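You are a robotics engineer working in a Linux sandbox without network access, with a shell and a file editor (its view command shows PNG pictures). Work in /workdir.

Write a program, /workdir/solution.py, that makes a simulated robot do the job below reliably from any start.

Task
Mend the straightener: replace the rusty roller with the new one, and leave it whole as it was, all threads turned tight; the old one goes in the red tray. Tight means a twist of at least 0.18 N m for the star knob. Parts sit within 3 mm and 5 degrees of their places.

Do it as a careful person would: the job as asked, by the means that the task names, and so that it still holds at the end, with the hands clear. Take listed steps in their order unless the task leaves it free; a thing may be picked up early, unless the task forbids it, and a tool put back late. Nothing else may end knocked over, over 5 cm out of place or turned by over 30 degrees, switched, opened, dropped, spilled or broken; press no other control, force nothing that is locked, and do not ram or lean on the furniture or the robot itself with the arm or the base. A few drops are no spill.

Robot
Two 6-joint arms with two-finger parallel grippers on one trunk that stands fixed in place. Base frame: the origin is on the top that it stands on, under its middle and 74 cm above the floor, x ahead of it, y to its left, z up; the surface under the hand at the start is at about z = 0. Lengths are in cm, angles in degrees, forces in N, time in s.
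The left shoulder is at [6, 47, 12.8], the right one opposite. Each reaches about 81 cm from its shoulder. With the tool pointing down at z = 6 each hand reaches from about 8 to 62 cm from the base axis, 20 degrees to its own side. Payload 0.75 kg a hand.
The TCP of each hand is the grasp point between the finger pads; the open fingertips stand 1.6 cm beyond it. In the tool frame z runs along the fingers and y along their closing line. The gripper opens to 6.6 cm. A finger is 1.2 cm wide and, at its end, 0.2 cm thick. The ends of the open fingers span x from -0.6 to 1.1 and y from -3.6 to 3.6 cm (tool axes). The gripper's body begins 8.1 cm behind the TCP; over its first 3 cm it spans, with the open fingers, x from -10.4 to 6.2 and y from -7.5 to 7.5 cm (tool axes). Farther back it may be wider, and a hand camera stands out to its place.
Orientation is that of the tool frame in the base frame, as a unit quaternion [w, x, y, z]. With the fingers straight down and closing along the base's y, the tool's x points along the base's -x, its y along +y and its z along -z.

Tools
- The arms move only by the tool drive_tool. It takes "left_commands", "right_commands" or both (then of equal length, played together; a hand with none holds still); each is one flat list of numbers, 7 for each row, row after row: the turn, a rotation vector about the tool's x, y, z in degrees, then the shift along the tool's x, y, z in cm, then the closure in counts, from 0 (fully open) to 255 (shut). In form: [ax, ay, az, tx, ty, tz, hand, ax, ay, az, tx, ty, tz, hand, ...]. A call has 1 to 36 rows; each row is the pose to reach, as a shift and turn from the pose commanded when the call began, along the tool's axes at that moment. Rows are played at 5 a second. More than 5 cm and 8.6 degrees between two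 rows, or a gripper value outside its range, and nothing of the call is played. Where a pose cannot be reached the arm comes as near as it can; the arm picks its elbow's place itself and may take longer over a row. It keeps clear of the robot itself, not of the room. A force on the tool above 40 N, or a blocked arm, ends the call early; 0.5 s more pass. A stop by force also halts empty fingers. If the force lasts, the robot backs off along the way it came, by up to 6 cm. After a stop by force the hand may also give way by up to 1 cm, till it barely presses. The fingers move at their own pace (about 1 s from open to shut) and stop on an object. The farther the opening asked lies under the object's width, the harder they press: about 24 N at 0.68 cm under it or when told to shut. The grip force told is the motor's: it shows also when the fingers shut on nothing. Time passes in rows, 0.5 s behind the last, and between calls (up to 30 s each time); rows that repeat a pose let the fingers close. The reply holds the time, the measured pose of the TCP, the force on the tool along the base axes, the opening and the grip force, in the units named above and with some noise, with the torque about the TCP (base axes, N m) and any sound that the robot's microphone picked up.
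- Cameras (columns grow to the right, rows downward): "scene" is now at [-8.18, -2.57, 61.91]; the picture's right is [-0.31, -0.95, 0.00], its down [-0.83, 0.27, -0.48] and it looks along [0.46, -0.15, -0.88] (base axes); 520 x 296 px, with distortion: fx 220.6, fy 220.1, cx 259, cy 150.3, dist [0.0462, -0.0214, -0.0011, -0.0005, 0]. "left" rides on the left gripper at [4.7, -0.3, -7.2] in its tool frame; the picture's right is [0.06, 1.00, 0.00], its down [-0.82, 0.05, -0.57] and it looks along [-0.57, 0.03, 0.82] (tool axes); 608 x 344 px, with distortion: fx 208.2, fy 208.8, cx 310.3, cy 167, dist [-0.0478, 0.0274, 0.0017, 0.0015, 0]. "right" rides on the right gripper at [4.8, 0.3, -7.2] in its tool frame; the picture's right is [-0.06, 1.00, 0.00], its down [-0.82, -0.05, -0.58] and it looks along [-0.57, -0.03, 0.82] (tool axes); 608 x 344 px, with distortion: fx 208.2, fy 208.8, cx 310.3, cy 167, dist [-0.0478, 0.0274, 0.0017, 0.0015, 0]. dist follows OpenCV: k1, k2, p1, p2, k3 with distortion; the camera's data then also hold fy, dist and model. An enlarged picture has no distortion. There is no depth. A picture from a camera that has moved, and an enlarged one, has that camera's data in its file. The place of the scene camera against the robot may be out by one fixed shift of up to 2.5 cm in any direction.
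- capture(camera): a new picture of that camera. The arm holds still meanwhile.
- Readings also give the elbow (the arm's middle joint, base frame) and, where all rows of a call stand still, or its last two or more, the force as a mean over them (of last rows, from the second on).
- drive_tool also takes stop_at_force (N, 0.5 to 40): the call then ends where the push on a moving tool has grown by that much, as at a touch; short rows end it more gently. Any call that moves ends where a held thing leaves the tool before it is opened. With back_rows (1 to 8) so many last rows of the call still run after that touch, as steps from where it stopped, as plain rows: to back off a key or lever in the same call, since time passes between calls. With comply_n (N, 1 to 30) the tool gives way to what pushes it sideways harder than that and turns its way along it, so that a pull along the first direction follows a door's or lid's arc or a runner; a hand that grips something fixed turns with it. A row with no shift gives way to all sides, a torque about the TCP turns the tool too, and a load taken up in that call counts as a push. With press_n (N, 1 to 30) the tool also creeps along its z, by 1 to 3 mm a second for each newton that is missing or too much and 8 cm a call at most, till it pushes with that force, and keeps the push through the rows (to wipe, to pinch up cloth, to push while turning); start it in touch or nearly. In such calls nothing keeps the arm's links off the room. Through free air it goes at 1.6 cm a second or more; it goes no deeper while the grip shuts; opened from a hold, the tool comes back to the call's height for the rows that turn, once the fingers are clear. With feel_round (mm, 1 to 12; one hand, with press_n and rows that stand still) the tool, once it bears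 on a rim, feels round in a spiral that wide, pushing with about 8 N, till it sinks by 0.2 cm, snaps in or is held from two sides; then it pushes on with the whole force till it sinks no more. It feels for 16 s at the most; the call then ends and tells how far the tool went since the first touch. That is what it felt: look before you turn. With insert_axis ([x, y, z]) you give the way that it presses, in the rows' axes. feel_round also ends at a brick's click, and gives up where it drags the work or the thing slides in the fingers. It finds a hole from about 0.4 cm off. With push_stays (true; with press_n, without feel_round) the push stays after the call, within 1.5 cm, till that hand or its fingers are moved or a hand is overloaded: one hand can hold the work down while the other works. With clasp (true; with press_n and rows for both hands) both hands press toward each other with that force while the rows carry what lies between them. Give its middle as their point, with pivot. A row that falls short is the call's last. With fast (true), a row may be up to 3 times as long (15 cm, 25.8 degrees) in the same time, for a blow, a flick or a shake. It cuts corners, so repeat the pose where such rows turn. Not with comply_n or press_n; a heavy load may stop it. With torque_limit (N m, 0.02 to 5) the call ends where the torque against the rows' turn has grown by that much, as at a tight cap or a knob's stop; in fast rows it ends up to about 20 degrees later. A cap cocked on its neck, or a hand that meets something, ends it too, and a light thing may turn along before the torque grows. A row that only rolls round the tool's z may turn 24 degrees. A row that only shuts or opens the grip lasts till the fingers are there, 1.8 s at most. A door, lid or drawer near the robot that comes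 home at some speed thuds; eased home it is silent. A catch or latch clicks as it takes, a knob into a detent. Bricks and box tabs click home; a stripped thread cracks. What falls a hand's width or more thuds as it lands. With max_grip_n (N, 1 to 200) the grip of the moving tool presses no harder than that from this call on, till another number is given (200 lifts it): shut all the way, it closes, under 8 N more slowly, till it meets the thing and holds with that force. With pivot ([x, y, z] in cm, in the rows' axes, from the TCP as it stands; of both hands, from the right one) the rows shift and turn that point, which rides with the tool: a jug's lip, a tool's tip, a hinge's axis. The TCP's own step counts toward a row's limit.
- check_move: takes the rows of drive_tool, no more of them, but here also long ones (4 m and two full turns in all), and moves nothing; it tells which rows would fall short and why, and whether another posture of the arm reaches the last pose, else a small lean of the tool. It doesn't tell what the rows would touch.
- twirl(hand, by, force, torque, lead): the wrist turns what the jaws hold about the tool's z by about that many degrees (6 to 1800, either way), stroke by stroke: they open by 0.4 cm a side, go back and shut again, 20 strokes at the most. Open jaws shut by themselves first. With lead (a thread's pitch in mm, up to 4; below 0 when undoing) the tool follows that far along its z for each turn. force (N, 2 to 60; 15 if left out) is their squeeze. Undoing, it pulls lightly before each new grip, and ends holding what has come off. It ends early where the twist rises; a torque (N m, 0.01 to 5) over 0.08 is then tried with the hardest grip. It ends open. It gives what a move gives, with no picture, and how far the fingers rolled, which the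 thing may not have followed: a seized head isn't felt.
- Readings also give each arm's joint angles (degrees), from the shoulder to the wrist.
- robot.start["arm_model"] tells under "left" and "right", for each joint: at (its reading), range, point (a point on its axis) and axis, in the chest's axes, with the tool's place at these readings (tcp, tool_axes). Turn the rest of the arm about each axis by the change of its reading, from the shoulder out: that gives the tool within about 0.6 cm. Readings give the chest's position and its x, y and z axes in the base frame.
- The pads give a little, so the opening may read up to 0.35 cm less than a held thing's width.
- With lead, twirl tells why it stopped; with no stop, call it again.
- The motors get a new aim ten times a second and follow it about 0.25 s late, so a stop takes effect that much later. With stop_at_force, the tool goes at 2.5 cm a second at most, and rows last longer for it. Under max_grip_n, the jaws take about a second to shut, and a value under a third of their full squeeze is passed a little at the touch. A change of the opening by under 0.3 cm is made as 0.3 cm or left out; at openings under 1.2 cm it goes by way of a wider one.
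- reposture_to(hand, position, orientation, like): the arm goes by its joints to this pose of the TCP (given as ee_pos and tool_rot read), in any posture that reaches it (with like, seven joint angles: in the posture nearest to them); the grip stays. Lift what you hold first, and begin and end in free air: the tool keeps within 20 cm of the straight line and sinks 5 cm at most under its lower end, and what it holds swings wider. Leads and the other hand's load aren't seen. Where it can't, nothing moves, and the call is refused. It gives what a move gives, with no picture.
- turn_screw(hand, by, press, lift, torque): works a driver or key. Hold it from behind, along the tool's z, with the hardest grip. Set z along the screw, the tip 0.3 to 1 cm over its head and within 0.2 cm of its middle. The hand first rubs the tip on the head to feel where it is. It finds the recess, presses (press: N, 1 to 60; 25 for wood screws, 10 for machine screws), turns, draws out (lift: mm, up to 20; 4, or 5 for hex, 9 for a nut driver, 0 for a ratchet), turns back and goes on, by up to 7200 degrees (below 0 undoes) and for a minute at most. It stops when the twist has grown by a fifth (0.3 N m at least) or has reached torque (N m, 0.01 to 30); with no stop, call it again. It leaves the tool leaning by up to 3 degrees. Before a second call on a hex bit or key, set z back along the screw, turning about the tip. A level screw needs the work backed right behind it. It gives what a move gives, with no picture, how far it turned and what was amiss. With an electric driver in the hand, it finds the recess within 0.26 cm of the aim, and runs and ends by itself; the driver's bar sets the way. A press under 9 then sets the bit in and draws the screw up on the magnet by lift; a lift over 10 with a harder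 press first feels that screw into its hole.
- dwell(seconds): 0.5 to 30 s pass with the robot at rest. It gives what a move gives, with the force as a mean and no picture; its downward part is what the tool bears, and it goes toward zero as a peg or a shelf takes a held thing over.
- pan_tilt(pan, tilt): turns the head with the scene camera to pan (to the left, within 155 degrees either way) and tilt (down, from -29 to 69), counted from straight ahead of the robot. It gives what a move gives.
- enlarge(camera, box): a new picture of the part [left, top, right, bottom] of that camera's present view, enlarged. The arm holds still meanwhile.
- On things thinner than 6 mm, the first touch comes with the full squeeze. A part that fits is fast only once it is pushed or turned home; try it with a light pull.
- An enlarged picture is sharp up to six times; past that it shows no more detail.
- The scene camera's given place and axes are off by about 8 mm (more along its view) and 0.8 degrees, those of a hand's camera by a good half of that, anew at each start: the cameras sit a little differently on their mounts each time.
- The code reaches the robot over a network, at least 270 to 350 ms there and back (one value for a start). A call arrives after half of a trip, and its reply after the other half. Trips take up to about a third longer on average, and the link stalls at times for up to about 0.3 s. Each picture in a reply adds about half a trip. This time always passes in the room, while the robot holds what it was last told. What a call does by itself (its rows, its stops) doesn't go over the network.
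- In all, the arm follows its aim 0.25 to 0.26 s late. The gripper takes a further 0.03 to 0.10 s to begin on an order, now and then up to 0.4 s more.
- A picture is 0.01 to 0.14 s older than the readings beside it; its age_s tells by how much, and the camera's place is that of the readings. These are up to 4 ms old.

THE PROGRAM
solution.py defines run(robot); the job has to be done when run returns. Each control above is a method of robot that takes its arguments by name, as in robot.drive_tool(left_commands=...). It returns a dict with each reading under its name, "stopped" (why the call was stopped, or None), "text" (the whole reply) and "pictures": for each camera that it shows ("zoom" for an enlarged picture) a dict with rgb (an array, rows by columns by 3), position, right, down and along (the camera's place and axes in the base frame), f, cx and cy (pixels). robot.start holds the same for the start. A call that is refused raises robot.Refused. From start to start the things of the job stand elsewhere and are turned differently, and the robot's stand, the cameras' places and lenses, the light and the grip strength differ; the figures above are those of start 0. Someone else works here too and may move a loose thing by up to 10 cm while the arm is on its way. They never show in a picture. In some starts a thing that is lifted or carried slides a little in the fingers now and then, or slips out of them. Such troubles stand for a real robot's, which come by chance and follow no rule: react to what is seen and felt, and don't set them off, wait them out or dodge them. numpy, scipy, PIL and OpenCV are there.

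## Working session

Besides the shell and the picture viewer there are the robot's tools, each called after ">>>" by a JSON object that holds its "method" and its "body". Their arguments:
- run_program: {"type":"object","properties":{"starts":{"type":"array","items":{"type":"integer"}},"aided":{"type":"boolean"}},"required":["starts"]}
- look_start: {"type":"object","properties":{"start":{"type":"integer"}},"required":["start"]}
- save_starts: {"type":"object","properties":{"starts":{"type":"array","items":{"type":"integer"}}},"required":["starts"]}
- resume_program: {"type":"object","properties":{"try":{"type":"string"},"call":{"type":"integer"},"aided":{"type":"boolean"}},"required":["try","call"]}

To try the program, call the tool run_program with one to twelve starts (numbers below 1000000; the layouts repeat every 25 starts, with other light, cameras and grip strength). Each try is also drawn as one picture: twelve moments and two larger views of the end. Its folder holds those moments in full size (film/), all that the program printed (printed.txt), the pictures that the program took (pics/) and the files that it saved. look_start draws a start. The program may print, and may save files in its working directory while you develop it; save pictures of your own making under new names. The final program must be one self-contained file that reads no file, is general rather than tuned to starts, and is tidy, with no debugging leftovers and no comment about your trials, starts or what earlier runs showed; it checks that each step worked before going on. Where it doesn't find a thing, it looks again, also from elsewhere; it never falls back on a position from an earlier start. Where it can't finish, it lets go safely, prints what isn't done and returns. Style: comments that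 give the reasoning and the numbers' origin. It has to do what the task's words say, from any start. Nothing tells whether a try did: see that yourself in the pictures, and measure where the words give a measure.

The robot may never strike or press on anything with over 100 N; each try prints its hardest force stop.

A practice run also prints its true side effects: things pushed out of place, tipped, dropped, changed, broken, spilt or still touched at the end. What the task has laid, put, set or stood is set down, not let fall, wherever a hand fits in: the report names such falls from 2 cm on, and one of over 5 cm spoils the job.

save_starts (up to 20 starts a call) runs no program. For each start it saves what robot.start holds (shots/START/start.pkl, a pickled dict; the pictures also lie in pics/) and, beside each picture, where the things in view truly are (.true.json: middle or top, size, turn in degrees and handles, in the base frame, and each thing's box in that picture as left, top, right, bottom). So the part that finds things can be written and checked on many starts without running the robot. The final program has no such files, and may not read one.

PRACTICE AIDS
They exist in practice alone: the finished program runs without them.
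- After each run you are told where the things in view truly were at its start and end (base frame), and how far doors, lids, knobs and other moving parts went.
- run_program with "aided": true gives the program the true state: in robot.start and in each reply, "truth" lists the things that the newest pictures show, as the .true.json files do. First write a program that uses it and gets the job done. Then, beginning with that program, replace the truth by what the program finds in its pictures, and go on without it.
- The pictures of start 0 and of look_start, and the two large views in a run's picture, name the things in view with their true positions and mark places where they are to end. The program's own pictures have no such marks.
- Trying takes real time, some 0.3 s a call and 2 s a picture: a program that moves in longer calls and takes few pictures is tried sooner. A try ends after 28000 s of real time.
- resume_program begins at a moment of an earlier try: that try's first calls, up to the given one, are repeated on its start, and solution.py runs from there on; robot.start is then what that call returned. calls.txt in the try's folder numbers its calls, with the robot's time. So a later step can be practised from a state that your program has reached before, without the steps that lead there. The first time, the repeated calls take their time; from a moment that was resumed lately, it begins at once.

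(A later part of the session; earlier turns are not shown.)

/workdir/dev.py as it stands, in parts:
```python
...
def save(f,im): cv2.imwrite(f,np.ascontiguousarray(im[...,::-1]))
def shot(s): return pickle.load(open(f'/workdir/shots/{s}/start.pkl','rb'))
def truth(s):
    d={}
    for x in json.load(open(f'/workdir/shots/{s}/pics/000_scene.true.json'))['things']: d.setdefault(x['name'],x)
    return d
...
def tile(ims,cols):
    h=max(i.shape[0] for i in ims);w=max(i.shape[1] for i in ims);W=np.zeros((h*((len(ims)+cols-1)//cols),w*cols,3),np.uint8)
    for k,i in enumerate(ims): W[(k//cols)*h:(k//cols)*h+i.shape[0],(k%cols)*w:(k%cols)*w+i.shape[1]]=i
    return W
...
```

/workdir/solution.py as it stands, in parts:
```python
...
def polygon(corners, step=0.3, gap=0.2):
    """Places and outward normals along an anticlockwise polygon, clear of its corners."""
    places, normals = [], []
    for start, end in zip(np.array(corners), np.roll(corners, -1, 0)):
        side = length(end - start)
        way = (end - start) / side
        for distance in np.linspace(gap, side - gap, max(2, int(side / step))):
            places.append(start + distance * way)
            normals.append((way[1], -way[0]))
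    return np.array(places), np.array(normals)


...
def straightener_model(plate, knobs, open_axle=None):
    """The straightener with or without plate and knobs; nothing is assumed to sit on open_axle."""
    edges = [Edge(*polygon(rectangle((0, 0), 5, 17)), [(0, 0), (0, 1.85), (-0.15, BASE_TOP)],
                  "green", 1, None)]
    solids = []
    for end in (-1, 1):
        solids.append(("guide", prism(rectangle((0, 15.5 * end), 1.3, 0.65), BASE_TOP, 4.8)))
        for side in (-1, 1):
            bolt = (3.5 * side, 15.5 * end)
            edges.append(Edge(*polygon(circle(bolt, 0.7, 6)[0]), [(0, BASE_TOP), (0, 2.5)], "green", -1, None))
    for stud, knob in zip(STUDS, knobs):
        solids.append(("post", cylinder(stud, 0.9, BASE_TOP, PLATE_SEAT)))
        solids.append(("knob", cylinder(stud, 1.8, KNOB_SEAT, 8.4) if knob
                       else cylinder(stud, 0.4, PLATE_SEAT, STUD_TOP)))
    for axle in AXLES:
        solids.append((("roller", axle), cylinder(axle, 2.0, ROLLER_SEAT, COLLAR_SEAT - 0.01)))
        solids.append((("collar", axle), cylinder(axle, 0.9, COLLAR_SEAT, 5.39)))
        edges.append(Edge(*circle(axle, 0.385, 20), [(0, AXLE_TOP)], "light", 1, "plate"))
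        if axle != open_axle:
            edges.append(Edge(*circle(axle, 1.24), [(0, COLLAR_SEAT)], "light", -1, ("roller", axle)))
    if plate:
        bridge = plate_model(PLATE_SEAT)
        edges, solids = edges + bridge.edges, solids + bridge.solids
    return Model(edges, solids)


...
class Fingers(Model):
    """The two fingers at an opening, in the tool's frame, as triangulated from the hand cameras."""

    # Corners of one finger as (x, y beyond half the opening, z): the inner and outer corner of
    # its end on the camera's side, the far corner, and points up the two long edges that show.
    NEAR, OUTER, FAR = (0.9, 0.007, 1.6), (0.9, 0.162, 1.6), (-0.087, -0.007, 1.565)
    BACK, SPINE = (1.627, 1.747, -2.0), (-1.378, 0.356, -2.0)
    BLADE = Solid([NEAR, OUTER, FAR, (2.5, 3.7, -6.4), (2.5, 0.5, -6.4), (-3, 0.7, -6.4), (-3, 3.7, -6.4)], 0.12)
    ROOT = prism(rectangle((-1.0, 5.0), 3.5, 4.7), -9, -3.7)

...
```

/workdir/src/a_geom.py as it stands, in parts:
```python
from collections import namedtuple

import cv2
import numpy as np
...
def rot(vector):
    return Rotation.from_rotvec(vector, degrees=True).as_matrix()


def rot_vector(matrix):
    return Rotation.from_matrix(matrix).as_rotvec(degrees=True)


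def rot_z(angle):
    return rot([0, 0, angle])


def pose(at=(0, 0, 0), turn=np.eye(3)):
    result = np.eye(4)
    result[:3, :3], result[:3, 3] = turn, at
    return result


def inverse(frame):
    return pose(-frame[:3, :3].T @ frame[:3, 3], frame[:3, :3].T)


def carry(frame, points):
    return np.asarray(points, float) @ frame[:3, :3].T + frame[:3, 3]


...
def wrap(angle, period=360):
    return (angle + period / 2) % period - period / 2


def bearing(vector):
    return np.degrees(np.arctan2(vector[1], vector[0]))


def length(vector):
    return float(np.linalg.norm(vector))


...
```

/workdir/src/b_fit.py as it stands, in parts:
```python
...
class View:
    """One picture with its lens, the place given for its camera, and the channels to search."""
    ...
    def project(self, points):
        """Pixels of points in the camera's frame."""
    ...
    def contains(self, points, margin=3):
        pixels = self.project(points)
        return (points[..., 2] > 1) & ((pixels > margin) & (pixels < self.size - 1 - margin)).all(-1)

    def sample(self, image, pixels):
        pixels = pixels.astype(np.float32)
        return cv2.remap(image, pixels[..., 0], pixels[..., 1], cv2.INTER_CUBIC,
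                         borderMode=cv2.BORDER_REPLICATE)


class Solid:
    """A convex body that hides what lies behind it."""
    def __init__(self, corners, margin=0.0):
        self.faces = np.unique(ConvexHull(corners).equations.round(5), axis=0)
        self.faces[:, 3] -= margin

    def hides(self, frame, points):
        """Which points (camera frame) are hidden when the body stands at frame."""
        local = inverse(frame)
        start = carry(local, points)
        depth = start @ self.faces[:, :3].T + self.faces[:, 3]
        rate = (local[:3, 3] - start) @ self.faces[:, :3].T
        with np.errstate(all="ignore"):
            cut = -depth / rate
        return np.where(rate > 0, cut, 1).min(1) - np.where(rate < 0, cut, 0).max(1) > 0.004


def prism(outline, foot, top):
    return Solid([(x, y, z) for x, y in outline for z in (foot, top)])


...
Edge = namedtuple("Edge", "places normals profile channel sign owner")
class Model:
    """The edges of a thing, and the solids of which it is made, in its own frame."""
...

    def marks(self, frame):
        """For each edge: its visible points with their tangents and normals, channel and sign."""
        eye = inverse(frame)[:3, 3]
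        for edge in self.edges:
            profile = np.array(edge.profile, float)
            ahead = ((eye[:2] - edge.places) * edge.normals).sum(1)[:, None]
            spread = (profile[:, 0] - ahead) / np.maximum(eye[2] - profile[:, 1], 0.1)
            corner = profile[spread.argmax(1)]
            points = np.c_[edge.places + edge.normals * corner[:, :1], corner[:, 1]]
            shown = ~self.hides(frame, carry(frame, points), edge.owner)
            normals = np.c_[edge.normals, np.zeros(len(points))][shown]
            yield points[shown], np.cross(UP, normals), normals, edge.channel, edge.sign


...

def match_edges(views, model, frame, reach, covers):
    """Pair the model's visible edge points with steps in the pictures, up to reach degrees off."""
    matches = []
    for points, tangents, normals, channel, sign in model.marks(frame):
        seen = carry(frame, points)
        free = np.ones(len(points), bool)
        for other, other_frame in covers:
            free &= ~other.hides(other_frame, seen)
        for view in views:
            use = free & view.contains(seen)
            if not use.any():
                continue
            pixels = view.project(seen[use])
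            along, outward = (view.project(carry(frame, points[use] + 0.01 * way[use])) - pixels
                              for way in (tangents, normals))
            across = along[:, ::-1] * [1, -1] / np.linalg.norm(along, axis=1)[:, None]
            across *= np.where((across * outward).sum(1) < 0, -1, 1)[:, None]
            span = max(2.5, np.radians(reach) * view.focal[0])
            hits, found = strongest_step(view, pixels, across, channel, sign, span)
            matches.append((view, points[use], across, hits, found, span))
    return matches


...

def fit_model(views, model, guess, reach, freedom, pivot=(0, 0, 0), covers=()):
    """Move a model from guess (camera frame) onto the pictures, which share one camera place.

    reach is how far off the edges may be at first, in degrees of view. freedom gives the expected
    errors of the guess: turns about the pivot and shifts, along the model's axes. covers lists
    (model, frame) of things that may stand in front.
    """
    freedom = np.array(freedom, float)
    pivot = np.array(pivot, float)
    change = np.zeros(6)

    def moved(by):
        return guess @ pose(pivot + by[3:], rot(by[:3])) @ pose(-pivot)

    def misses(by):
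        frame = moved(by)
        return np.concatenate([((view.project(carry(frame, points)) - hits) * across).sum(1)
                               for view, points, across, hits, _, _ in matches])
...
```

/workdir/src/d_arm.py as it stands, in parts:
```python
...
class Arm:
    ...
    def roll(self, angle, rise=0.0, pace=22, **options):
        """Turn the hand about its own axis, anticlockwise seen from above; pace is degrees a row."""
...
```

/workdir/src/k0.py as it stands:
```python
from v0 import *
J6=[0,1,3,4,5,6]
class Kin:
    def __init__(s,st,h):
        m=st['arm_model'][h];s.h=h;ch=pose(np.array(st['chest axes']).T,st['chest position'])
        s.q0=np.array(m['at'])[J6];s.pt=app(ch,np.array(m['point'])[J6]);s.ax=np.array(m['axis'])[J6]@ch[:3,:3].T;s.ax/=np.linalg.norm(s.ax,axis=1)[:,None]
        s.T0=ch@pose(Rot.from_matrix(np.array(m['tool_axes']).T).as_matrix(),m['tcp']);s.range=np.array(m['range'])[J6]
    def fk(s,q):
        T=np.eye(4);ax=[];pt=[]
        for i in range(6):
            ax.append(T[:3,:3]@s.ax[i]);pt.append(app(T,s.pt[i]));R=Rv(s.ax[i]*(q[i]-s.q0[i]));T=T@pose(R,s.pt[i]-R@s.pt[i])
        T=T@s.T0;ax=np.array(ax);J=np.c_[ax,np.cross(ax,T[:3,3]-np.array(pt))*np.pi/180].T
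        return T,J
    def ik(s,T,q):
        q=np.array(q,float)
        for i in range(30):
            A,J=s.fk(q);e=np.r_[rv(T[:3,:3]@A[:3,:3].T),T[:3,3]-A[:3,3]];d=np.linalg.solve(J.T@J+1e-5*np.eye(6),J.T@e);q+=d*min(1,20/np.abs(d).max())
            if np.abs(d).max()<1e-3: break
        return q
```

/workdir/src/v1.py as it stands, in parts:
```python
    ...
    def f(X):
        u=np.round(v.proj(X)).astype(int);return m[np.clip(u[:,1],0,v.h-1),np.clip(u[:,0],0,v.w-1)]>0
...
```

View /workdir/tmp/a.png

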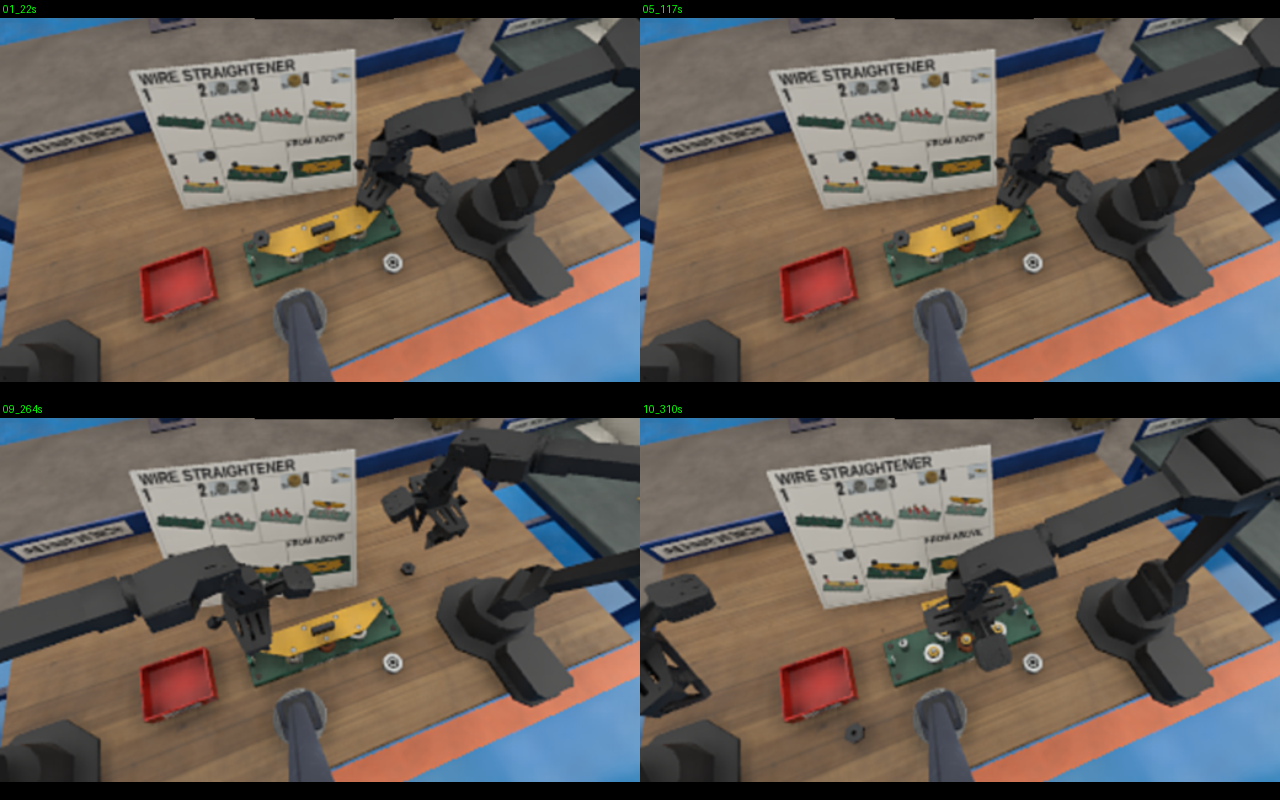

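```bash
cd /workdir; mkdir -p old; cp -r src old/src_ctx1; mv src/v0.py src/v1.py src/k0.py explib.py old/
python3 - <<'EOF'
import re
p='/workdir/src/b_fit.py';s=open(p).read()
s=s.replace('''        return np.where(rate > 0, cut, 1).min(1) - np.where(rate < 0, cut, 0).max(1) > 0.004
''','''        return np.where(rate > 0, cut, 1).min(1) - np.where(rate < 0, cut, 0).max(1) > 0.004

    def distance(self, points):
        """How far outside the body the nearest of these points lies, at least."""
        return (points @ self.faces[:, :3].T + self.faces[:, 3]).max(1).min()
''')
s=s.replace('''        self.faces = np.unique(ConvexHull(corners).equations.round(5), axis=0)
''','''        self.corners = np.array(corners, float)
        self.faces = np.unique(ConvexHull(corners).equations.round(5), axis=0)
''')
s=s.replace('''    def marks(self, frame):
        """For each edge:''','''    def distance(self, frame, points):
        local = carry(inverse(frame), points)
        return min(solid.distance(local) for _, solid in self.solids)

    def marks(self, frame):
        """For each edge:''')
s=s.replace('''def match_edges(views''','''def uncovered(points, covers):
    """Which points (camera frame) are hidden by none of the covers, given as (model, frame)."""
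    free = np.ones(len(points), bool)
    for model, frame in covers:
        free &= ~model.hides(frame, points)
    return free


def match_edges(views''')
s=s.replace('''        free = np.ones(len(points), bool)
        for other, other_frame in covers:
            free &= ~other.hides(other_frame, seen)
        for view in views:''','''        free = uncovered(seen, covers)
        for view in views:''')
s=s.replace("def fit_model(views, model, guess, reach, freedom, pivot=(0, 0, 0), covers=()):","def fit_model(views, model, guess, reach, freedom, pivot=np.eye(4), covers=()):")
s=s.replace('''errors of the guess: turns about the pivot and shifts, along the model's axes. covers lists
    (model, frame) of things that may stand in front.''','''errors of the guess as turns and shifts of pivot, a frame within the model's. covers lists the
    things that may stand in front.''')
s=s.replace('''    pivot = np.array(pivot, float)
''','')
s=s.replace("return guess @ pose(pivot + by[3:], rot(by[:3])) @ pose(-pivot)","return guess @ pivot @ pose(by[3:], rot(by[:3])) @ inverse(pivot)")
s=s.rstrip()+'''


def search(view, camera, model, centre, radius, yaws, step, covers=(), count=3):
    """The likeliest frames of a thing that stands level within radius of centre, at its height.

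    The picture is laid flat at the height of each edge, in cells of step cm. Every place and yaw
    is then scored by how well the slopes there agree with the model's normals.
    """
    marks = [mark for mark in model.marks(pose((0, 0, -200))) if len(mark[0])]  # as seen from above
    rim = int(max(np.linalg.norm(mark[0][:, :2], axis=1).max() for mark in marks) / step) + 2
    cells = int(radius / step)
    offsets = step * np.arange(-cells - rim, cells + rim + 1)
    xs, ys = np.meshgrid(centre[0] + offsets, centre[1] + offsets, indexing="ij")

    @cache
    def slopes(height, channel):
        points = carry(inverse(camera), np.dstack([xs, ys, np.full_like(xs, centre[2] + height)]))
        image = cv2.GaussianBlur(view.sample(view.channels[channel], view.project(points)), (0, 0), 0.7)
        shown = view.contains(points) & uncovered(points.reshape(-1, 3), covers).reshape(xs.shape)
        slope = np.array(np.gradient(image))
        return slope * (shown / (np.hypot(*slope) + 0.04)).astype(np.float32)  # strong edges all count as 1

    size = 2 * cells + 1
    scores = np.zeros((len(yaws), size, size), np.float32)
    for score, turn in zip(scores, map(rot_z, yaws)):
        for points, _, normals, channel, sign in marks:
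            spots = np.round(points @ turn.T / step).astype(int) + rim
            _, distinct = np.unique(spots // (1, 1, 1000), axis=0, return_index=True)
            for k in distinct[::1 + len(distinct) // 50]:
                (row, column, _), (across_x, across_y, _) = spots[k], (turn @ normals[k]).tolist()
                slope = slopes(round(points[k, 2], 1), channel)[:, row:row + size, column:column + size]
                agreement = across_x * slope[0] + across_y * slope[1]
                score += -sign * agreement if sign else np.abs(agreement)
    best = scores.max(0)
    peaks = np.argwhere((best == cv2.dilate(best, np.ones((9, 9), np.uint8))) & (best > 0))
    return [pose(centre + step * np.array([row - cells, column - cells, 0]),
                 rot_z(yaws[scores[:, row, column].argmax()]))
            for row, column in sorted(peaks, key=lambda peak: -best[tuple(peak)])[:count]]


'''
open(p,'w').write(s)
p='/workdir/src/a_geom.py';s=open(p).read()
s=s.replace("from collections import namedtuple\n","from collections import namedtuple\nfrom functools import cache\n")
open(p,'w').write(s)
EOF
cat > src/c_models.py <<'EOF'
# ---------------------------------------------------------------- the things
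# All sizes were measured in enlarged pictures. The straightener's frame lies on the bench under
# its middle, with x toward the row of two rollers and the studs; a loose thing's frame lies in the
# middle of its underside.

AXLES = [(-1.9, 0.0), (-1.9, -7.2), (-1.9, 7.2), (1.9, -3.6), (1.9, 3.6)]
STUDS = [(1.9, -12.5), (1.9, 12.5)]
BASE_TOP, ROLLER_SEAT, COLLAR_SEAT, PLATE_SEAT, KNOB_SEAT = 2.0, 2.4, 4.4, 5.5, 6.1
AXLE_TOP, STUD_TOP = 6.05, 6.9
TRAY_FLOOR = 0.4
PLATE_OUTLINE = [(-2.9, -8.4), (0.5, -13.9), (3.1, -13.9), (3.1, 13.9), (0.5, 13.9), (-2.9, 8.4)]


def circle(centre, radius, count):
    """Places and outward normals round a circle."""
    angles = (np.arange(count) + 0.5) * 2 * np.pi / count
    normals = np.c_[np.cos(angles), np.sin(angles)]
    return centre + radius * normals, normals


def polygon(corners, step=0.3, gap=0.2):
    """Places and outward normals along an anticlockwise polygon, clear of its corners."""
    places, normals = [], []
    for start, end in zip(np.array(corners), np.roll(corners, -1, 0)):
        side = length(end - start)
        way = (end - start) / side
        for distance in np.linspace(gap, side - gap, max(2, int(side / step))):
            places.append(start + distance * way)
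            normals.append((way[1], -way[0]))
    return np.array(places), np.array(normals)


def rectangle(centre, half_x, half_y):
    return np.array([(-1, -1), (1, -1), (1, 1), (-1, 1)]) * (half_x, half_y) + centre


def cylinder(centre, radius, foot, top):
    return prism(circle(centre, radius + 0.08, 14)[0], foot, top)


def ring(centre, radius, height, sign, owner, count=48):
    """A circle on a level face that is lighter (sign 1) or darker (-1) inside."""
    return Edge(*circle(centre, radius, count), [(0, height)], "light", sign, owner)


def roller_model(rusty):
    """A roller shows its rim, both edges of the bearing's black seal, and its bore."""
    rim = (Edge(*circle((0, 0), 2.0, 48), [(0, 0.05), (0, 1.95)], "green", -1, "body") if rusty
           else ring((0, 0), 1.985, 2, 1, "body"))
    seal_and_bore = [ring((0, 0), radius, 2, sign, "body") for radius, sign in ((1.247, -1), (0.845, 1), (0.628, -1))]
    return Model([rim] + seal_and_bore, [("body", cylinder((0, 0), 2.0, 0, 2))])


def collar_model():
    return Model([ring((0, 0), 1.02, 0.98, 1, "body"), ring((0, 0), 0.635, 1, -1, "body"),
                  Edge(*circle((0, 0), 1.03, 24), [(0, 0.03), (0, 0.97)], "yellow", 1, "body")],
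                 [("body", cylinder((0, 0), 1.03, 0, 1))])


def knob_model():
    angles = (np.arange(72) + 0.5) * 2 * np.pi / 72
    radius, slope = 1.665 + 0.135 * np.cos(6 * angles), -0.81 * np.sin(6 * angles)  # six lobes
    out, along = np.c_[np.cos(angles), np.sin(angles)], np.c_[-np.sin(angles), np.cos(angles)]
    normals = (radius[:, None] * out - slope[:, None] * along) / np.hypot(radius, slope)[:, None]
    return Model([Edge(radius[:, None] * out, normals, [(0, 0.9), (0, 2.1)], "light", -1, "body"),
                  ring((0, 0), 0.5, 2.1, -1, "body", 30)],
                 [("body", cylinder((0, 0), 1.8, 0, 2.1))])


def plate_model(foot=0.0):
    top = foot + 0.6
    edges = [Edge(*polygon(PLATE_OUTLINE, 0.6), [(0, foot), (0, top)], "yellow", 1, "plate"),
             Edge(*polygon(PLATE_OUTLINE), [(0, foot), (0, top)], "light", 1, "plate"),
             Edge(*polygon(rectangle((0, 0), 0.7, 2.5), gap=0.4),
                  [(0, top), (0, top + 1.8), (-0.2, top + 2)], "light", -1, "handle")]
    edges += [ring(axle, 0.565, top, -1, "plate", 20) for axle in AXLES]
    edges += [ring(stud, 0.507, top, -1, "plate", 20) for stud in STUDS]
    return Model(edges, [("plate", prism(np.array(PLATE_OUTLINE) * (1.03, 1.01), foot, top - 0.01)),
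                         ("handle", prism(rectangle((0, 0), 0.8, 2.6), top, top + 2))])


@cache
def straightener_model(plate=True, knobs=(True, True), open_axle=None):
    """The straightener with or without plate and knobs; nothing is assumed to sit on open_axle."""
    edges = [Edge(*polygon(rectangle((0, 0), 5, 17)), [(0, 0), (0, 1.85), (-0.15, BASE_TOP)], "green", 1, "base")]
    solids = [("base", prism(rectangle((0, 0), 5, 17), 0, BASE_TOP - 0.05))]
    for end in (-1, 1):
        solids.append(("guide", prism(rectangle((0, 15.5 * end), 1.3, 0.65), BASE_TOP, 4.8)))
        for side in (-1, 1):
            bolt = circle((3.5 * side, 15.5 * end), 0.7, 6)[0]
            edges.append(Edge(*polygon(bolt), [(0, BASE_TOP), (0, 2.5)], "green", -1, None))
    for stud, knob in zip(STUDS, knobs):
        solids.append((("post", stud), cylinder(stud, 0.9, BASE_TOP, PLATE_SEAT - 0.01)))
        solids.append((("stud", stud), cylinder(stud, 0.35, PLATE_SEAT, STUD_TOP - 0.01)))
        edges += [ring(stud, 0.888, PLATE_SEAT, 1, None, 24), ring(stud, 0.282, STUD_TOP, 1, None, 16)]
        if knob:
            solids.append((("knob", stud), cylinder(stud, 1.8, KNOB_SEAT, KNOB_SEAT + 2.1)))
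    for axle in AXLES:
        solids.append((("axle", axle), cylinder(axle, 0.45, BASE_TOP, AXLE_TOP - 0.01)))
        edges.append(ring(axle, 0.38, AXLE_TOP, 1, "plate", 20))
        if axle != open_axle:
            solids.append((("roller", axle), cylinder(axle, 2.0, ROLLER_SEAT, COLLAR_SEAT - 0.01)))
            solids.append((("collar", axle), cylinder(axle, 1.0, COLLAR_SEAT, 5.39)))
            edges.append(ring(axle, 1.247, COLLAR_SEAT, -1, None, 36))
            if not plate:
                edges += [ring(axle, 1.985, COLLAR_SEAT, 1, None), ring(axle, 0.635, 5.4, -1, None, 20)]
    if plate:
        bridge = plate_model(PLATE_SEAT)
        edges, solids = edges + bridge.edges, solids + bridge.solids
    return Model(edges, solids)


def tray_model():
    walls = [prism(rectangle(centre, half_x, half_y), 0, 3.5) for centre, half_x, half_y in
             (((5.25, 0), 0.25, 6.5), ((-5.25, 0), 0.25, 6.5), ((0, 6.25), 5.5, 0.25), ((0, -6.25), 5.5, 0.25))]
    return Model([Edge(*polygon(rectangle((0, 0), 5.5, 6.5)), [(0, 0), (0, 3.5)], "green", -1, "wall")],
                 [("wall", wall) for wall in walls])


def leaflet_model():
    """A folded card that stands like a roof, 42 wide, 19.3 deep and 26.5 high, printed toward -x.
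    It is greyer than the wood along its foot and up the sides of its front."""
    along = np.linspace(-20, 20, 30)
    edges = [Edge(np.c_[np.full(30, -9.65), along], np.tile((-1.0, 0.0), (30, 1)), [(0, 0)], "warm", -1, "card"),
             Edge(np.c_[np.zeros(30), along], np.tile((1.0, 0.0), (30, 1)), [(0, 26.5)], "light", 1, "card")]
    for height in (2, 5, 8, 11, 14, 17):
        x = -9.65 * (1 - height / 26.5)
        edges.append(Edge(np.array([(x, -21), (x, 21)]), np.array([(0, -1.0), (0, 1.0)]),
                          [(0, height)], "light", 1, "card"))
    corners = [(x, y, 0) for x, y in rectangle((0, 0), 9.65, 21)] + [(0, -21, 26.5), (0, 21, 26.5)]
    return Model(edges, [("card", Solid(corners))])


class Fingers(Model):
    """The two fingers at an opening, in the tool's frame, as triangulated from the hand cameras."""

    # Corners of one finger as (x, y beyond half the opening, z): the inner and outer corner of
    # its end on the camera's side, the far corner, and points up the two long edges that show.
    NEAR, OUTER, FAR = (0.9, 0.007, 1.6), (0.9, 0.162, 1.6), (-0.087, -0.007, 1.565)
    BACK, SPINE = (1.627, 1.747, -2.0), (-1.378, 0.356, -2.0)
    BLADE = Solid([NEAR, OUTER, FAR, (2.5, 3.7, -6.4), (2.5, 0.5, -6.4), (-3, 0.7, -6.4), (-3, 3.7, -6.4)], 0.12)
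    ROOT = prism(rectangle((-1.0, 5.0), 3.5, 4.7), -9, -3.7)

    def __init__(self, opening):
        super().__init__([], [])
        self.half = np.array([0, opening / 2, 0])

    def hides(self, frame, points, skip=None):
        hidden = np.zeros(len(points), bool)
        for side in (-1, 1):
            finger = frame @ np.diag([1.0, side, 1.0, 1.0]) @ pose(self.half)
            hidden |= self.BLADE.hides(finger, points) | self.ROOT.hides(finger, points)
        return hidden

    def marks(self, frame):
        for side in (-1, 1):
            for start, end, count, outward in ((self.OUTER, self.BACK, 25, (1, 0, 0.5)),
                                               (self.NEAR, self.FAR, 10, (0, -1, 0)),
                                               (self.FAR, self.SPINE, 25, (0, -1, 0))):
                way = np.subtract(end, start)
                points = start + np.linspace(0.08, 0.92, count)[:, None] * way + self.half
                yield (*(np.broadcast_to(v, points.shape) * (1, side, 1) for v in (points, way, outward)),
                       "light", -1)


EOF
cat > tmp/s1.py <<'EOF'
exec(open('/workdir/dev.py').read())
import time
ims=[]
for s in range(30):
    v=View(shot(s)['pictures']['scene']);t=truth(s);C=v.given;t0=time.time()
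    m=straightener_model();cs=search(v,C,m,np.array([20,0,0.]),32,np.arange(0,360,4),.6,count=2)
    fs=[fit_model([v],m,inverse(C)@c,1.2,[.6,.6,3,1.5,1.5,2]) for c in cs];f=max(fs,key=lambda f:f.count);W=C@f.frame
    Mt=pose((14,t['bridge plate']['centre'][1],0));t1=time.time()
    line=f'{s} M {W[:3,3]-Mt[:3,3]} {rot_vector(W[:3,:3])} {[(f.count,round(f.share,2)) for f in fs]} {t1-t0:.1f}s'
    C=Mt@inverse(f.frame);cov=[(m,f.frame)]
    cs=search(v,C,tray_model(),np.array([20,0,0.]),40,np.arange(-90,90,6),.5,cov,2);fs=[fit_model([v],tray_model(),inverse(C)@c,1,[.3,.3,3,1,1,.3]) for c in cs]
    line+=f'\n    tray {(C@fs[0].frame)[:2,3]-t["red tray"]["top"][:2]} {[round(f.share,2) for f in fs]}' if 'red tray' in t else ''
    cs=search(v,C,leaflet_model(),np.array([35,0,0.]),30,np.arange(-45,46,2),.7,cov,2);fs=[fit_model([v],leaflet_model(),inverse(C)@c,1,[.3,.3,2,1,1,.3]) for c in cs]
    L=C@fs[0].frame
    line+=f' leaf {L[:2,3]-t["leaflet"]["centre"][:2]} {bearing(L[:,0])-wrap(t["leaflet"]["yaw"],90):.1f}' if 'leaflet' in t else f' leaf abs {L[:2,3]} {bearing(L[:,0]):.0f}'
    line+=f' {[round(f.share,2) for f in fs]}';cov.append((leaflet_model(),fs[0].frame))
    r=roller_model(False);cs=search(v,C,r,np.array([15,0,0.]),45,[0],.25,cov,3);fs=[fit_model([v],r,inverse(C)@c,.4,[.3,.3,.1,.5,.5,.3]) for c in cs]
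    line+=f' roller {cs[0][:2,3]-t["new roller"]["centre"][:2]} {[round(f.share,2) for f in fs]} {time.time()-t1:.1f}s'
    print(line)
EOF
python3 tmp/s1.py
```

```text
0 M [ 0.17  0.75 -0.02] [ 0.14 -0.59  0.24] [(599, np.float64(0.73)), (270, np.float64(0.32))] 1.1s
    tray [-0.51 -0.36] [np.float64(0.49), np.float64(0.32)] leaf [0.83 0.03] -1.5 [np.float64(0.24), np.float64(0.25)] roller [-0.25  0.15] [np.float64(0.96), np.float64(0.18), np.float64(0.16)] 2.6s
1 M [-0.07  5.49 -0.87] [  -0.28   -0.14 -179.7 ] [(161, np.float64(0.22)), (239, np.float64(0.29))] 1.0s
    tray [ -1.36 -54.63] [np.float64(0.46), np.float64(0.35)] leaf [16.79 27.5 ] 10.7 [np.float64(0.9), np.float64(0.18)] roller [21.4  31.15] [np.float64(0.9), np.float64(0.31), np.float64(0.29)] 2.0s
2 M [ 1.78 -0.84  0.83] [-0.09 -0.27 -1.28] [(489, np.float64(0.65)), (257, np.float64(0.34))] 1.0s
    tray [-0.78  0.21] [np.float64(0.58), np.float64(0.32)] leaf [0.61 0.2 ] -1.7 [np.float64(0.43), np.float64(0.17)] roller [ 0.1 -0.1] [np.float64(0.61), np.float64(0.27), np.float64(0.14)] 2.3s
3 M [ 0.68  0.56 -0.21] [-0.1  -0.17 -1.95] [(224, np.float64(0.3)), (223, np.float64(0.29))] 1.1s
    tray [-1.18 -2.48] [np.float64(0.49), np.float64(0.28)] leaf [-0.21 -1.73] 1.1 [np.float64(0.69), np.float64(0.15)] roller [ 0.55 -1.9 ] [np.float64(0.87), np.float64(0.43), np.float64(0.21)] 2.1s
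4 M [ 1.27 -1.32 -0.43] [-0.11 -0.42 -1.19] [(490, np.float64(0.66)), (249, np.float64(0.32))] 1.1s
    tray [-0.78  0.26] [np.float64(0.49), np.float64(0.35)] leaf [0.89 0.43] -0.8 [np.float64(0.26), np.float64(0.4)] roller [ 0.   -0.35] [np.float64(0.67), np.float64(0.19), np.float64(0.27)] 2.1s
5 M [2.27 0.37 1.41] [ 0.08 -0.23 -0.85] [(533, np.float64(0.71)), (239, np.float64(0.32))] 1.0s
    tray [-0.63 -0.18] [np.float64(0.54), np.float64(0.28)] leaf [0.58 0.28] 1.7 [np.float64(0.34), np.float64(0.28)] roller [ 0.1 -0.1] [np.float64(0.61), np.float64(0.12), np.float64(0.2)] 2.0s
6 M [-1.63 -0.96  0.6 ] [-0.13 -0.68 -0.29] [(567, np.float64(0.69)), (254, np.float64(0.31))] 1.0s
    tray [-0.63  0.31] [np.float64(0.61), np.float64(0.25)] leaf [-0.63  1.02] -0.5 [np.float64(0.69), np.float64(0.26)] roller [-0.15 -0.05] [np.float64(0.89), np.float64(0.19), np.float64(0.1)] 2.2s
7 M [ 1.06 -0.71 -0.43] [-0.2  -0.76 -0.12] [(500, np.float64(0.67)), (241, np.float64(0.3))] 1.1s
    tray [-0.58  0.31] [np.float64(0.61), np.float64(0.34)] leaf [ -5.13 -23.37] 3.6 [np.float64(0.35), np.float64(0.12)] roller [-0.35 -0.15] [np.float64(0.69), np.float64(0.28), np.float64(0.34)] 2.1s
8 M [-1.24 -2.12 -0.95] [ 0.02 -0.49 -0.24] [(540, np.float64(0.66)), (246, np.float64(0.3))] 1.0s
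    tray [0.28 0.08] [np.float64(0.39), np.float64(0.16)] leaf [-11.61  25.61] -17.1 [np.float64(0.19), np.float64(0.26)] roller [-0.15  0.1 ] [np.float64(0.87), np.float64(0.34), np.float64(0.29)] 2.4s
9 M [ 0.26  1.81 -0.19] [-0.09 -0.18  0.39] [(520, np.float64(0.7)), (214, np.float64(0.26))] 1.0s
    tray [-0.67  0.14] [np.float64(0.52), np.float64(0.3)] leaf [1.27 0.29] 0.5 [np.float64(0.28), np.float64(0.25)] roller [ 0.05 -0.05] [np.float64(0.82), np.float64(0.19), np.float64(0.24)] 2.0s
10 M [ 2.78 -0.3   1.32] [ 0.06 -0.28  0.16] [(499, np.float64(0.66)), (103, np.float64(0.13))] 1.0s
    tray [-0.78 -0.03] [np.float64(0.53), np.float64(0.46)] leaf [ 0.31 -0.2 ] -1.9 [np.float64(0.37), np.float64(0.32)] roller [-0.1  -0.15] [np.float64(0.65), np.float64(0.24), np.float64(0.15)] 2.0s
11 M [-1.17  0.2   0.05] [-0.24 -0.42 -1.39] [(561, np.float64(0.76)), (220, np.float64(0.3))] 1.0s
    tray [-0.77  0.24] [np.float64(0.53), np.float64(0.39)] leaf [0.52 0.95] -1.6 [np.float64(0.26), np.float64(0.29)] roller [0.05 0.3 ] [np.float64(0.77), np.float64(0.38), np.float64(0.1)] 2.2s
12 M [ 2.03 -0.83  0.32] [ 0.16 -0.03 -0.91] [(530, np.float64(0.71)), (228, np.float64(0.3))] 1.0s
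    tray [-0.59  0.17] [np.float64(0.49), np.float64(0.35)] leaf [0.22 0.07] -0.4 [np.float64(0.78), np.float64(0.44)] roller [0.05 0.05] [np.float64(0.76), np.float64(0.26), np.float64(0.13)] 2.1s
13 M [2.49 0.63 1.09] [-0.05 -0.32 -1.53] [(465, np.float64(0.62)), (84, np.float64(0.1))] 1.1s
    tray [-0.64  0.02] [np.float64(0.47), np.float64(0.1)] leaf [0.84 0.05] 2.6 [np.float64(0.42), np.float64(0.18)] roller [ 0.  -0.1] [np.float64(0.68), np.float64(0.16), np.float64(0.22)] 2.1s
14 M [0.64 1.87 0.52] [-0.18 -0.27 -0.18] [(532, np.float64(0.72)), (285, np.float64(0.35))] 1.1s
    tray [-0.84  0.14] [np.float64(0.54), np.float64(0.4)] leaf abs [44.67 -7.54] -5 [np.float64(0.26), np.float64(0.33)] roller [-0.1 -0.2] [np.float64(0.78), np.float64(0.22), np.float64(0.17)] 2.6s
15 M [ 0.71 -3.15  0.19] [-0.03  0.08  3.5 ] [(141, np.float64(0.19)), (144, np.float64(0.18))] 1.1s
    tray [2.23 2.18] [np.float64(0.44), np.float64(0.33)] leaf abs [42.21  0.8 ] -15 [np.float64(0.49), np.float64(0.28)] roller [-0.65  2.3 ] [np.float64(0.54), np.float64(0.25), np.float64(0.14)] 2.2s
16 M [ 2.54 -0.29 -0.15] [-0.16 -0.28 -1.06] [(517, np.float64(0.7)), (202, np.float64(0.26))] 1.2s
    tray [-0.76  0.25] [np.float64(0.62), np.float64(0.22)] leaf abs [38.28 -2.76] 1 [np.float64(0.32), np.float64(0.27)] roller [-0.05 -0.05] [np.float64(0.84), np.float64(0.21), np.float64(0.15)] 2.3s
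17 M [-0.8   0.18 -0.46] [-0.01 -0.83 -0.6 ] [(562, np.float64(0.68)), (251, np.float64(0.3))] 1.1s
    tray [-0.63  0.02] [np.float64(0.44), np.float64(0.3)] leaf [-2.74 11.87] 5.3 [np.float64(0.15), np.float64(0.43)] roller [-0.1   0.15] [np.float64(0.62), np.float64(0.39), np.float64(0.4)] 2.2s
18 M [ 0.6  -0.95 -0.21] [-0.16 -0.38 -1.04] [(517, np.float64(0.69)), (262, np.float64(0.32))] 1.1s
    tray [-0.9   0.27] [np.float64(0.53), np.float64(0.3)] leaf [-13.05  19.67] -10.2 [np.float64(0.33), np.float64(0.35)] roller [ 26.2  -14.65] [np.float64(0.32), np.float64(0.31), np.float64(0.22)] 2.1s
19 M [-1.25 -0.58 -0.23] [-0.28 -0.03  0.39] [(570, np.float64(0.7)), (249, np.float64(0.3))] 1.1s
    tray [-0.66 -0.51] [np.float64(0.43), np.float64(0.39)] leaf [1.08 0.19] 1.0 [np.float64(0.26), np.float64(0.3)] roller [-0.05 -0.05] [np.float64(0.85), np.float64(0.32), np.float64(0.16)] 2.6s
20 M [-0.05 -1.71 -0.87] [ 0.18 -0.13 -0.19] [(526, np.float64(0.71)), (244, np.float64(0.3))] 1.1s
    tray [-0.54  0.17] [np.float64(0.47), np.float64(0.15)] leaf [ 0.95 -0.04] -2.3 [np.float64(0.26), np.float64(0.16)] roller [-0.05 -0.05] [np.float64(0.87), np.float64(0.14), np.float64(0.17)] 2.1s
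21 M [ 0.73 -0.91 -0.61] [-0.05 -0.54 -0.68] [(540, np.float64(0.66)), (189, np.float64(0.23))] 1.1s
    tray [-0.73  0.31] [np.float64(0.53), np.float64(0.33)] leaf [-1.14 -0.03] -6.5 [np.float64(0.29), np.float64(0.46)] roller [-0.1 -0.3] [np.float64(0.65), np.float64(0.16), np.float64(0.39)] 2.3s
22 M [-1.21 -0.   -0.42] [-0.05 -0.49 -0.13] [(560, np.float64(0.68)), (251, np.float64(0.3))] 1.2s
    tray [-0.57  0.1 ] [np.float64(0.53), np.float64(0.32)] leaf [ 1.51 -0.03] 0.3 [np.float64(0.29), np.float64(0.22)] roller [-0.15  0.05] [np.float64(0.64), np.float64(0.28), np.float64(0.29)] 2.2s
23 M [ 0.85 -1.16  0.31] [-0.09 -0.13  0.61] [(499, np.float64(0.67)), (138, np.float64(0.18))] 1.2s
    tray [-0.56 -0.44] [np.float64(0.48), np.float64(0.16)] leaf [ 1.04 -0.09] 2.6 [np.float64(0.42), np.float64(0.25)] roller [0. 0.] [np.float64(0.78), np.float64(0.27), np.float64(0.15)] 2.3s
24 M [ 0.7  -1.71  0.39] [-0.1  -0.22 -0.45] [(519, np.float64(0.7)), (237, np.float64(0.29))] 1.1s
    tray [-0.57  0.  ] [np.float64(0.49), np.float64(0.35)] leaf [-13.13  18.81] -9.5 [np.float64(0.26), np.float64(0.83)] roller [ 26.8  -14.25] [np.float64(0.36), np.float64(0.23), np.float64(0.16)] 2.3s
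25 M [-1.49 -0.03  0.09] [ 0.05  0.01 -3.55] [(173, np.float64(0.23)), (80, np.float64(0.1))] 1.2s
    tray [-2.27 -2.62] [np.float64(0.42), np.float64(0.34)] leaf abs [34.77 -0.62] -4 [np.float64(0.22), np.float64(0.21)] roller [ 1.  -2.1] [np.float64(0.89), np.float64(0.32), np.float64(0.31)] 2.2s
26 M [-1.09 -0.97  0.48] [-0.09 -0.7   0.1 ] [(590, np.float64(0.72)), (148, np.float64(0.2))] 1.1s
    tray [-0.63 -0.13] [np.float64(0.42), np.float64(0.37)] leaf [ 1.2 -0.4] -0.7 [np.float64(0.26), np.float64(0.29)] roller [-0.1 -0.1] [np.float64(0.85), np.float64(0.3), np.float64(0.12)] 2.8s
27 M [ 1.95 -2.91  0.76] [0.02 0.06 4.03] [(153, np.float64(0.2)), (179, np.float64(0.24))] 1.1s
    tray [2.15 1.13] [np.float64(0.27), np.float64(0.18)] leaf [0.02 0.82] -3.9 [np.float64(0.64), np.float64(0.49)] roller [-0.65  4.15] [np.float64(0.61), np.float64(0.17), np.float64(0.11)] 2.3s
28 M [-1.39 -0.18 -0.46] [-0.09 -0.63  0.  ] [(577, np.float64(0.7)), (102, np.float64(0.13))] 1.1s
    tray [-0.61  0.34] [np.float64(0.54), np.float64(0.27)] leaf [1.18 0.18] -0.4 [np.float64(0.29), np.float64(0.11)] roller [-0.2  -0.15] [np.float64(0.76), np.float64(0.13), np.float64(0.2)] 2.2s
29 M [ 0.21  2.74 -0.66] [-0.18 -0.5  -0.11] [(553, np.float64(0.74)), (179, np.float64(0.24))] 1.1s
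    tray [-0.81  0.04] [np.float64(0.55), np.float64(0.35)] leaf [0.86 0.4 ] -0.8 [np.float64(0.29), np.float64(0.38)] roller [ 0.   -0.35] [np.float64(0.82), np.float64(0.17), np.float64(0.16)] 2.1s
```

```bash
cd /workdir; cat > tmp/s2.py <<'EOF'
exec(open('/workdir/dev.py').read())
ims=[]
for s in (1,3,15,25,18,24):
    v=View(shot(s)['pictures']['scene']);t=truth(s);C=v.given
    m=straightener_model();cs=search(v,C,m,np.array([20,0,0.]),32,np.arange(0,360,4),.6,count=3)
    print(s,[(c[:2,3],round(bearing(c[:,0]))) for c in cs])
    im=cv2.resize(v.rgb,None,fx=1.2,fy=1.2,interpolation=cv2.INTER_CUBIC)
    for c,col in zip(cs[:1],[(255,0,255)]):
        f=inverse(C)@c
        for p,*_ in m.marks(f):
            for a in v.project(carry(f,p)): cv2.circle(im,(int(a[0]*1.2),int(a[1]*1.2)),0,col,-1)
    ch=[cv2.resize(np.clip(128+v.channels[k]*150,0,255).astype(np.uint8),None,fx=1.2,fy=1.2)[...,None].repeat(3,2) for k in('green','warm')]
    ims+=[im]+ch
save('tmp/a.png',tile(ims,3))
EOF
python3 tmp/s2.py
```

```text
1 [(array([12.8, -9.6]), -4), (array([12.8, -4.2]), 180), (array([31.4,  0.6]), -28)]
3 [(array([14., -9.]), -4), (array([35.6, -8.4]), -12), (array([36.2,  3. ]), -4)]
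15 [(array([14.6, -8.4]), -4), (array([ 14.6, -13.2]), 4), (array([36.2,  6.6]), -28)]
25 [(array([12.2, -9.6]), -4), (array([ 25.4, -15.6]), -20), (array([26.6,  4.2]), -24)]
18 [(array([ 14. , -10.2]), -4), (array([14., -3.]), 180), (array([ 39.8, -27.6]), 4)]
24 [(array([14.6, -6.6]), 0), (array([14.6,  1.2]), 180), (array([ 41.6, -20.4]), 4)]
```

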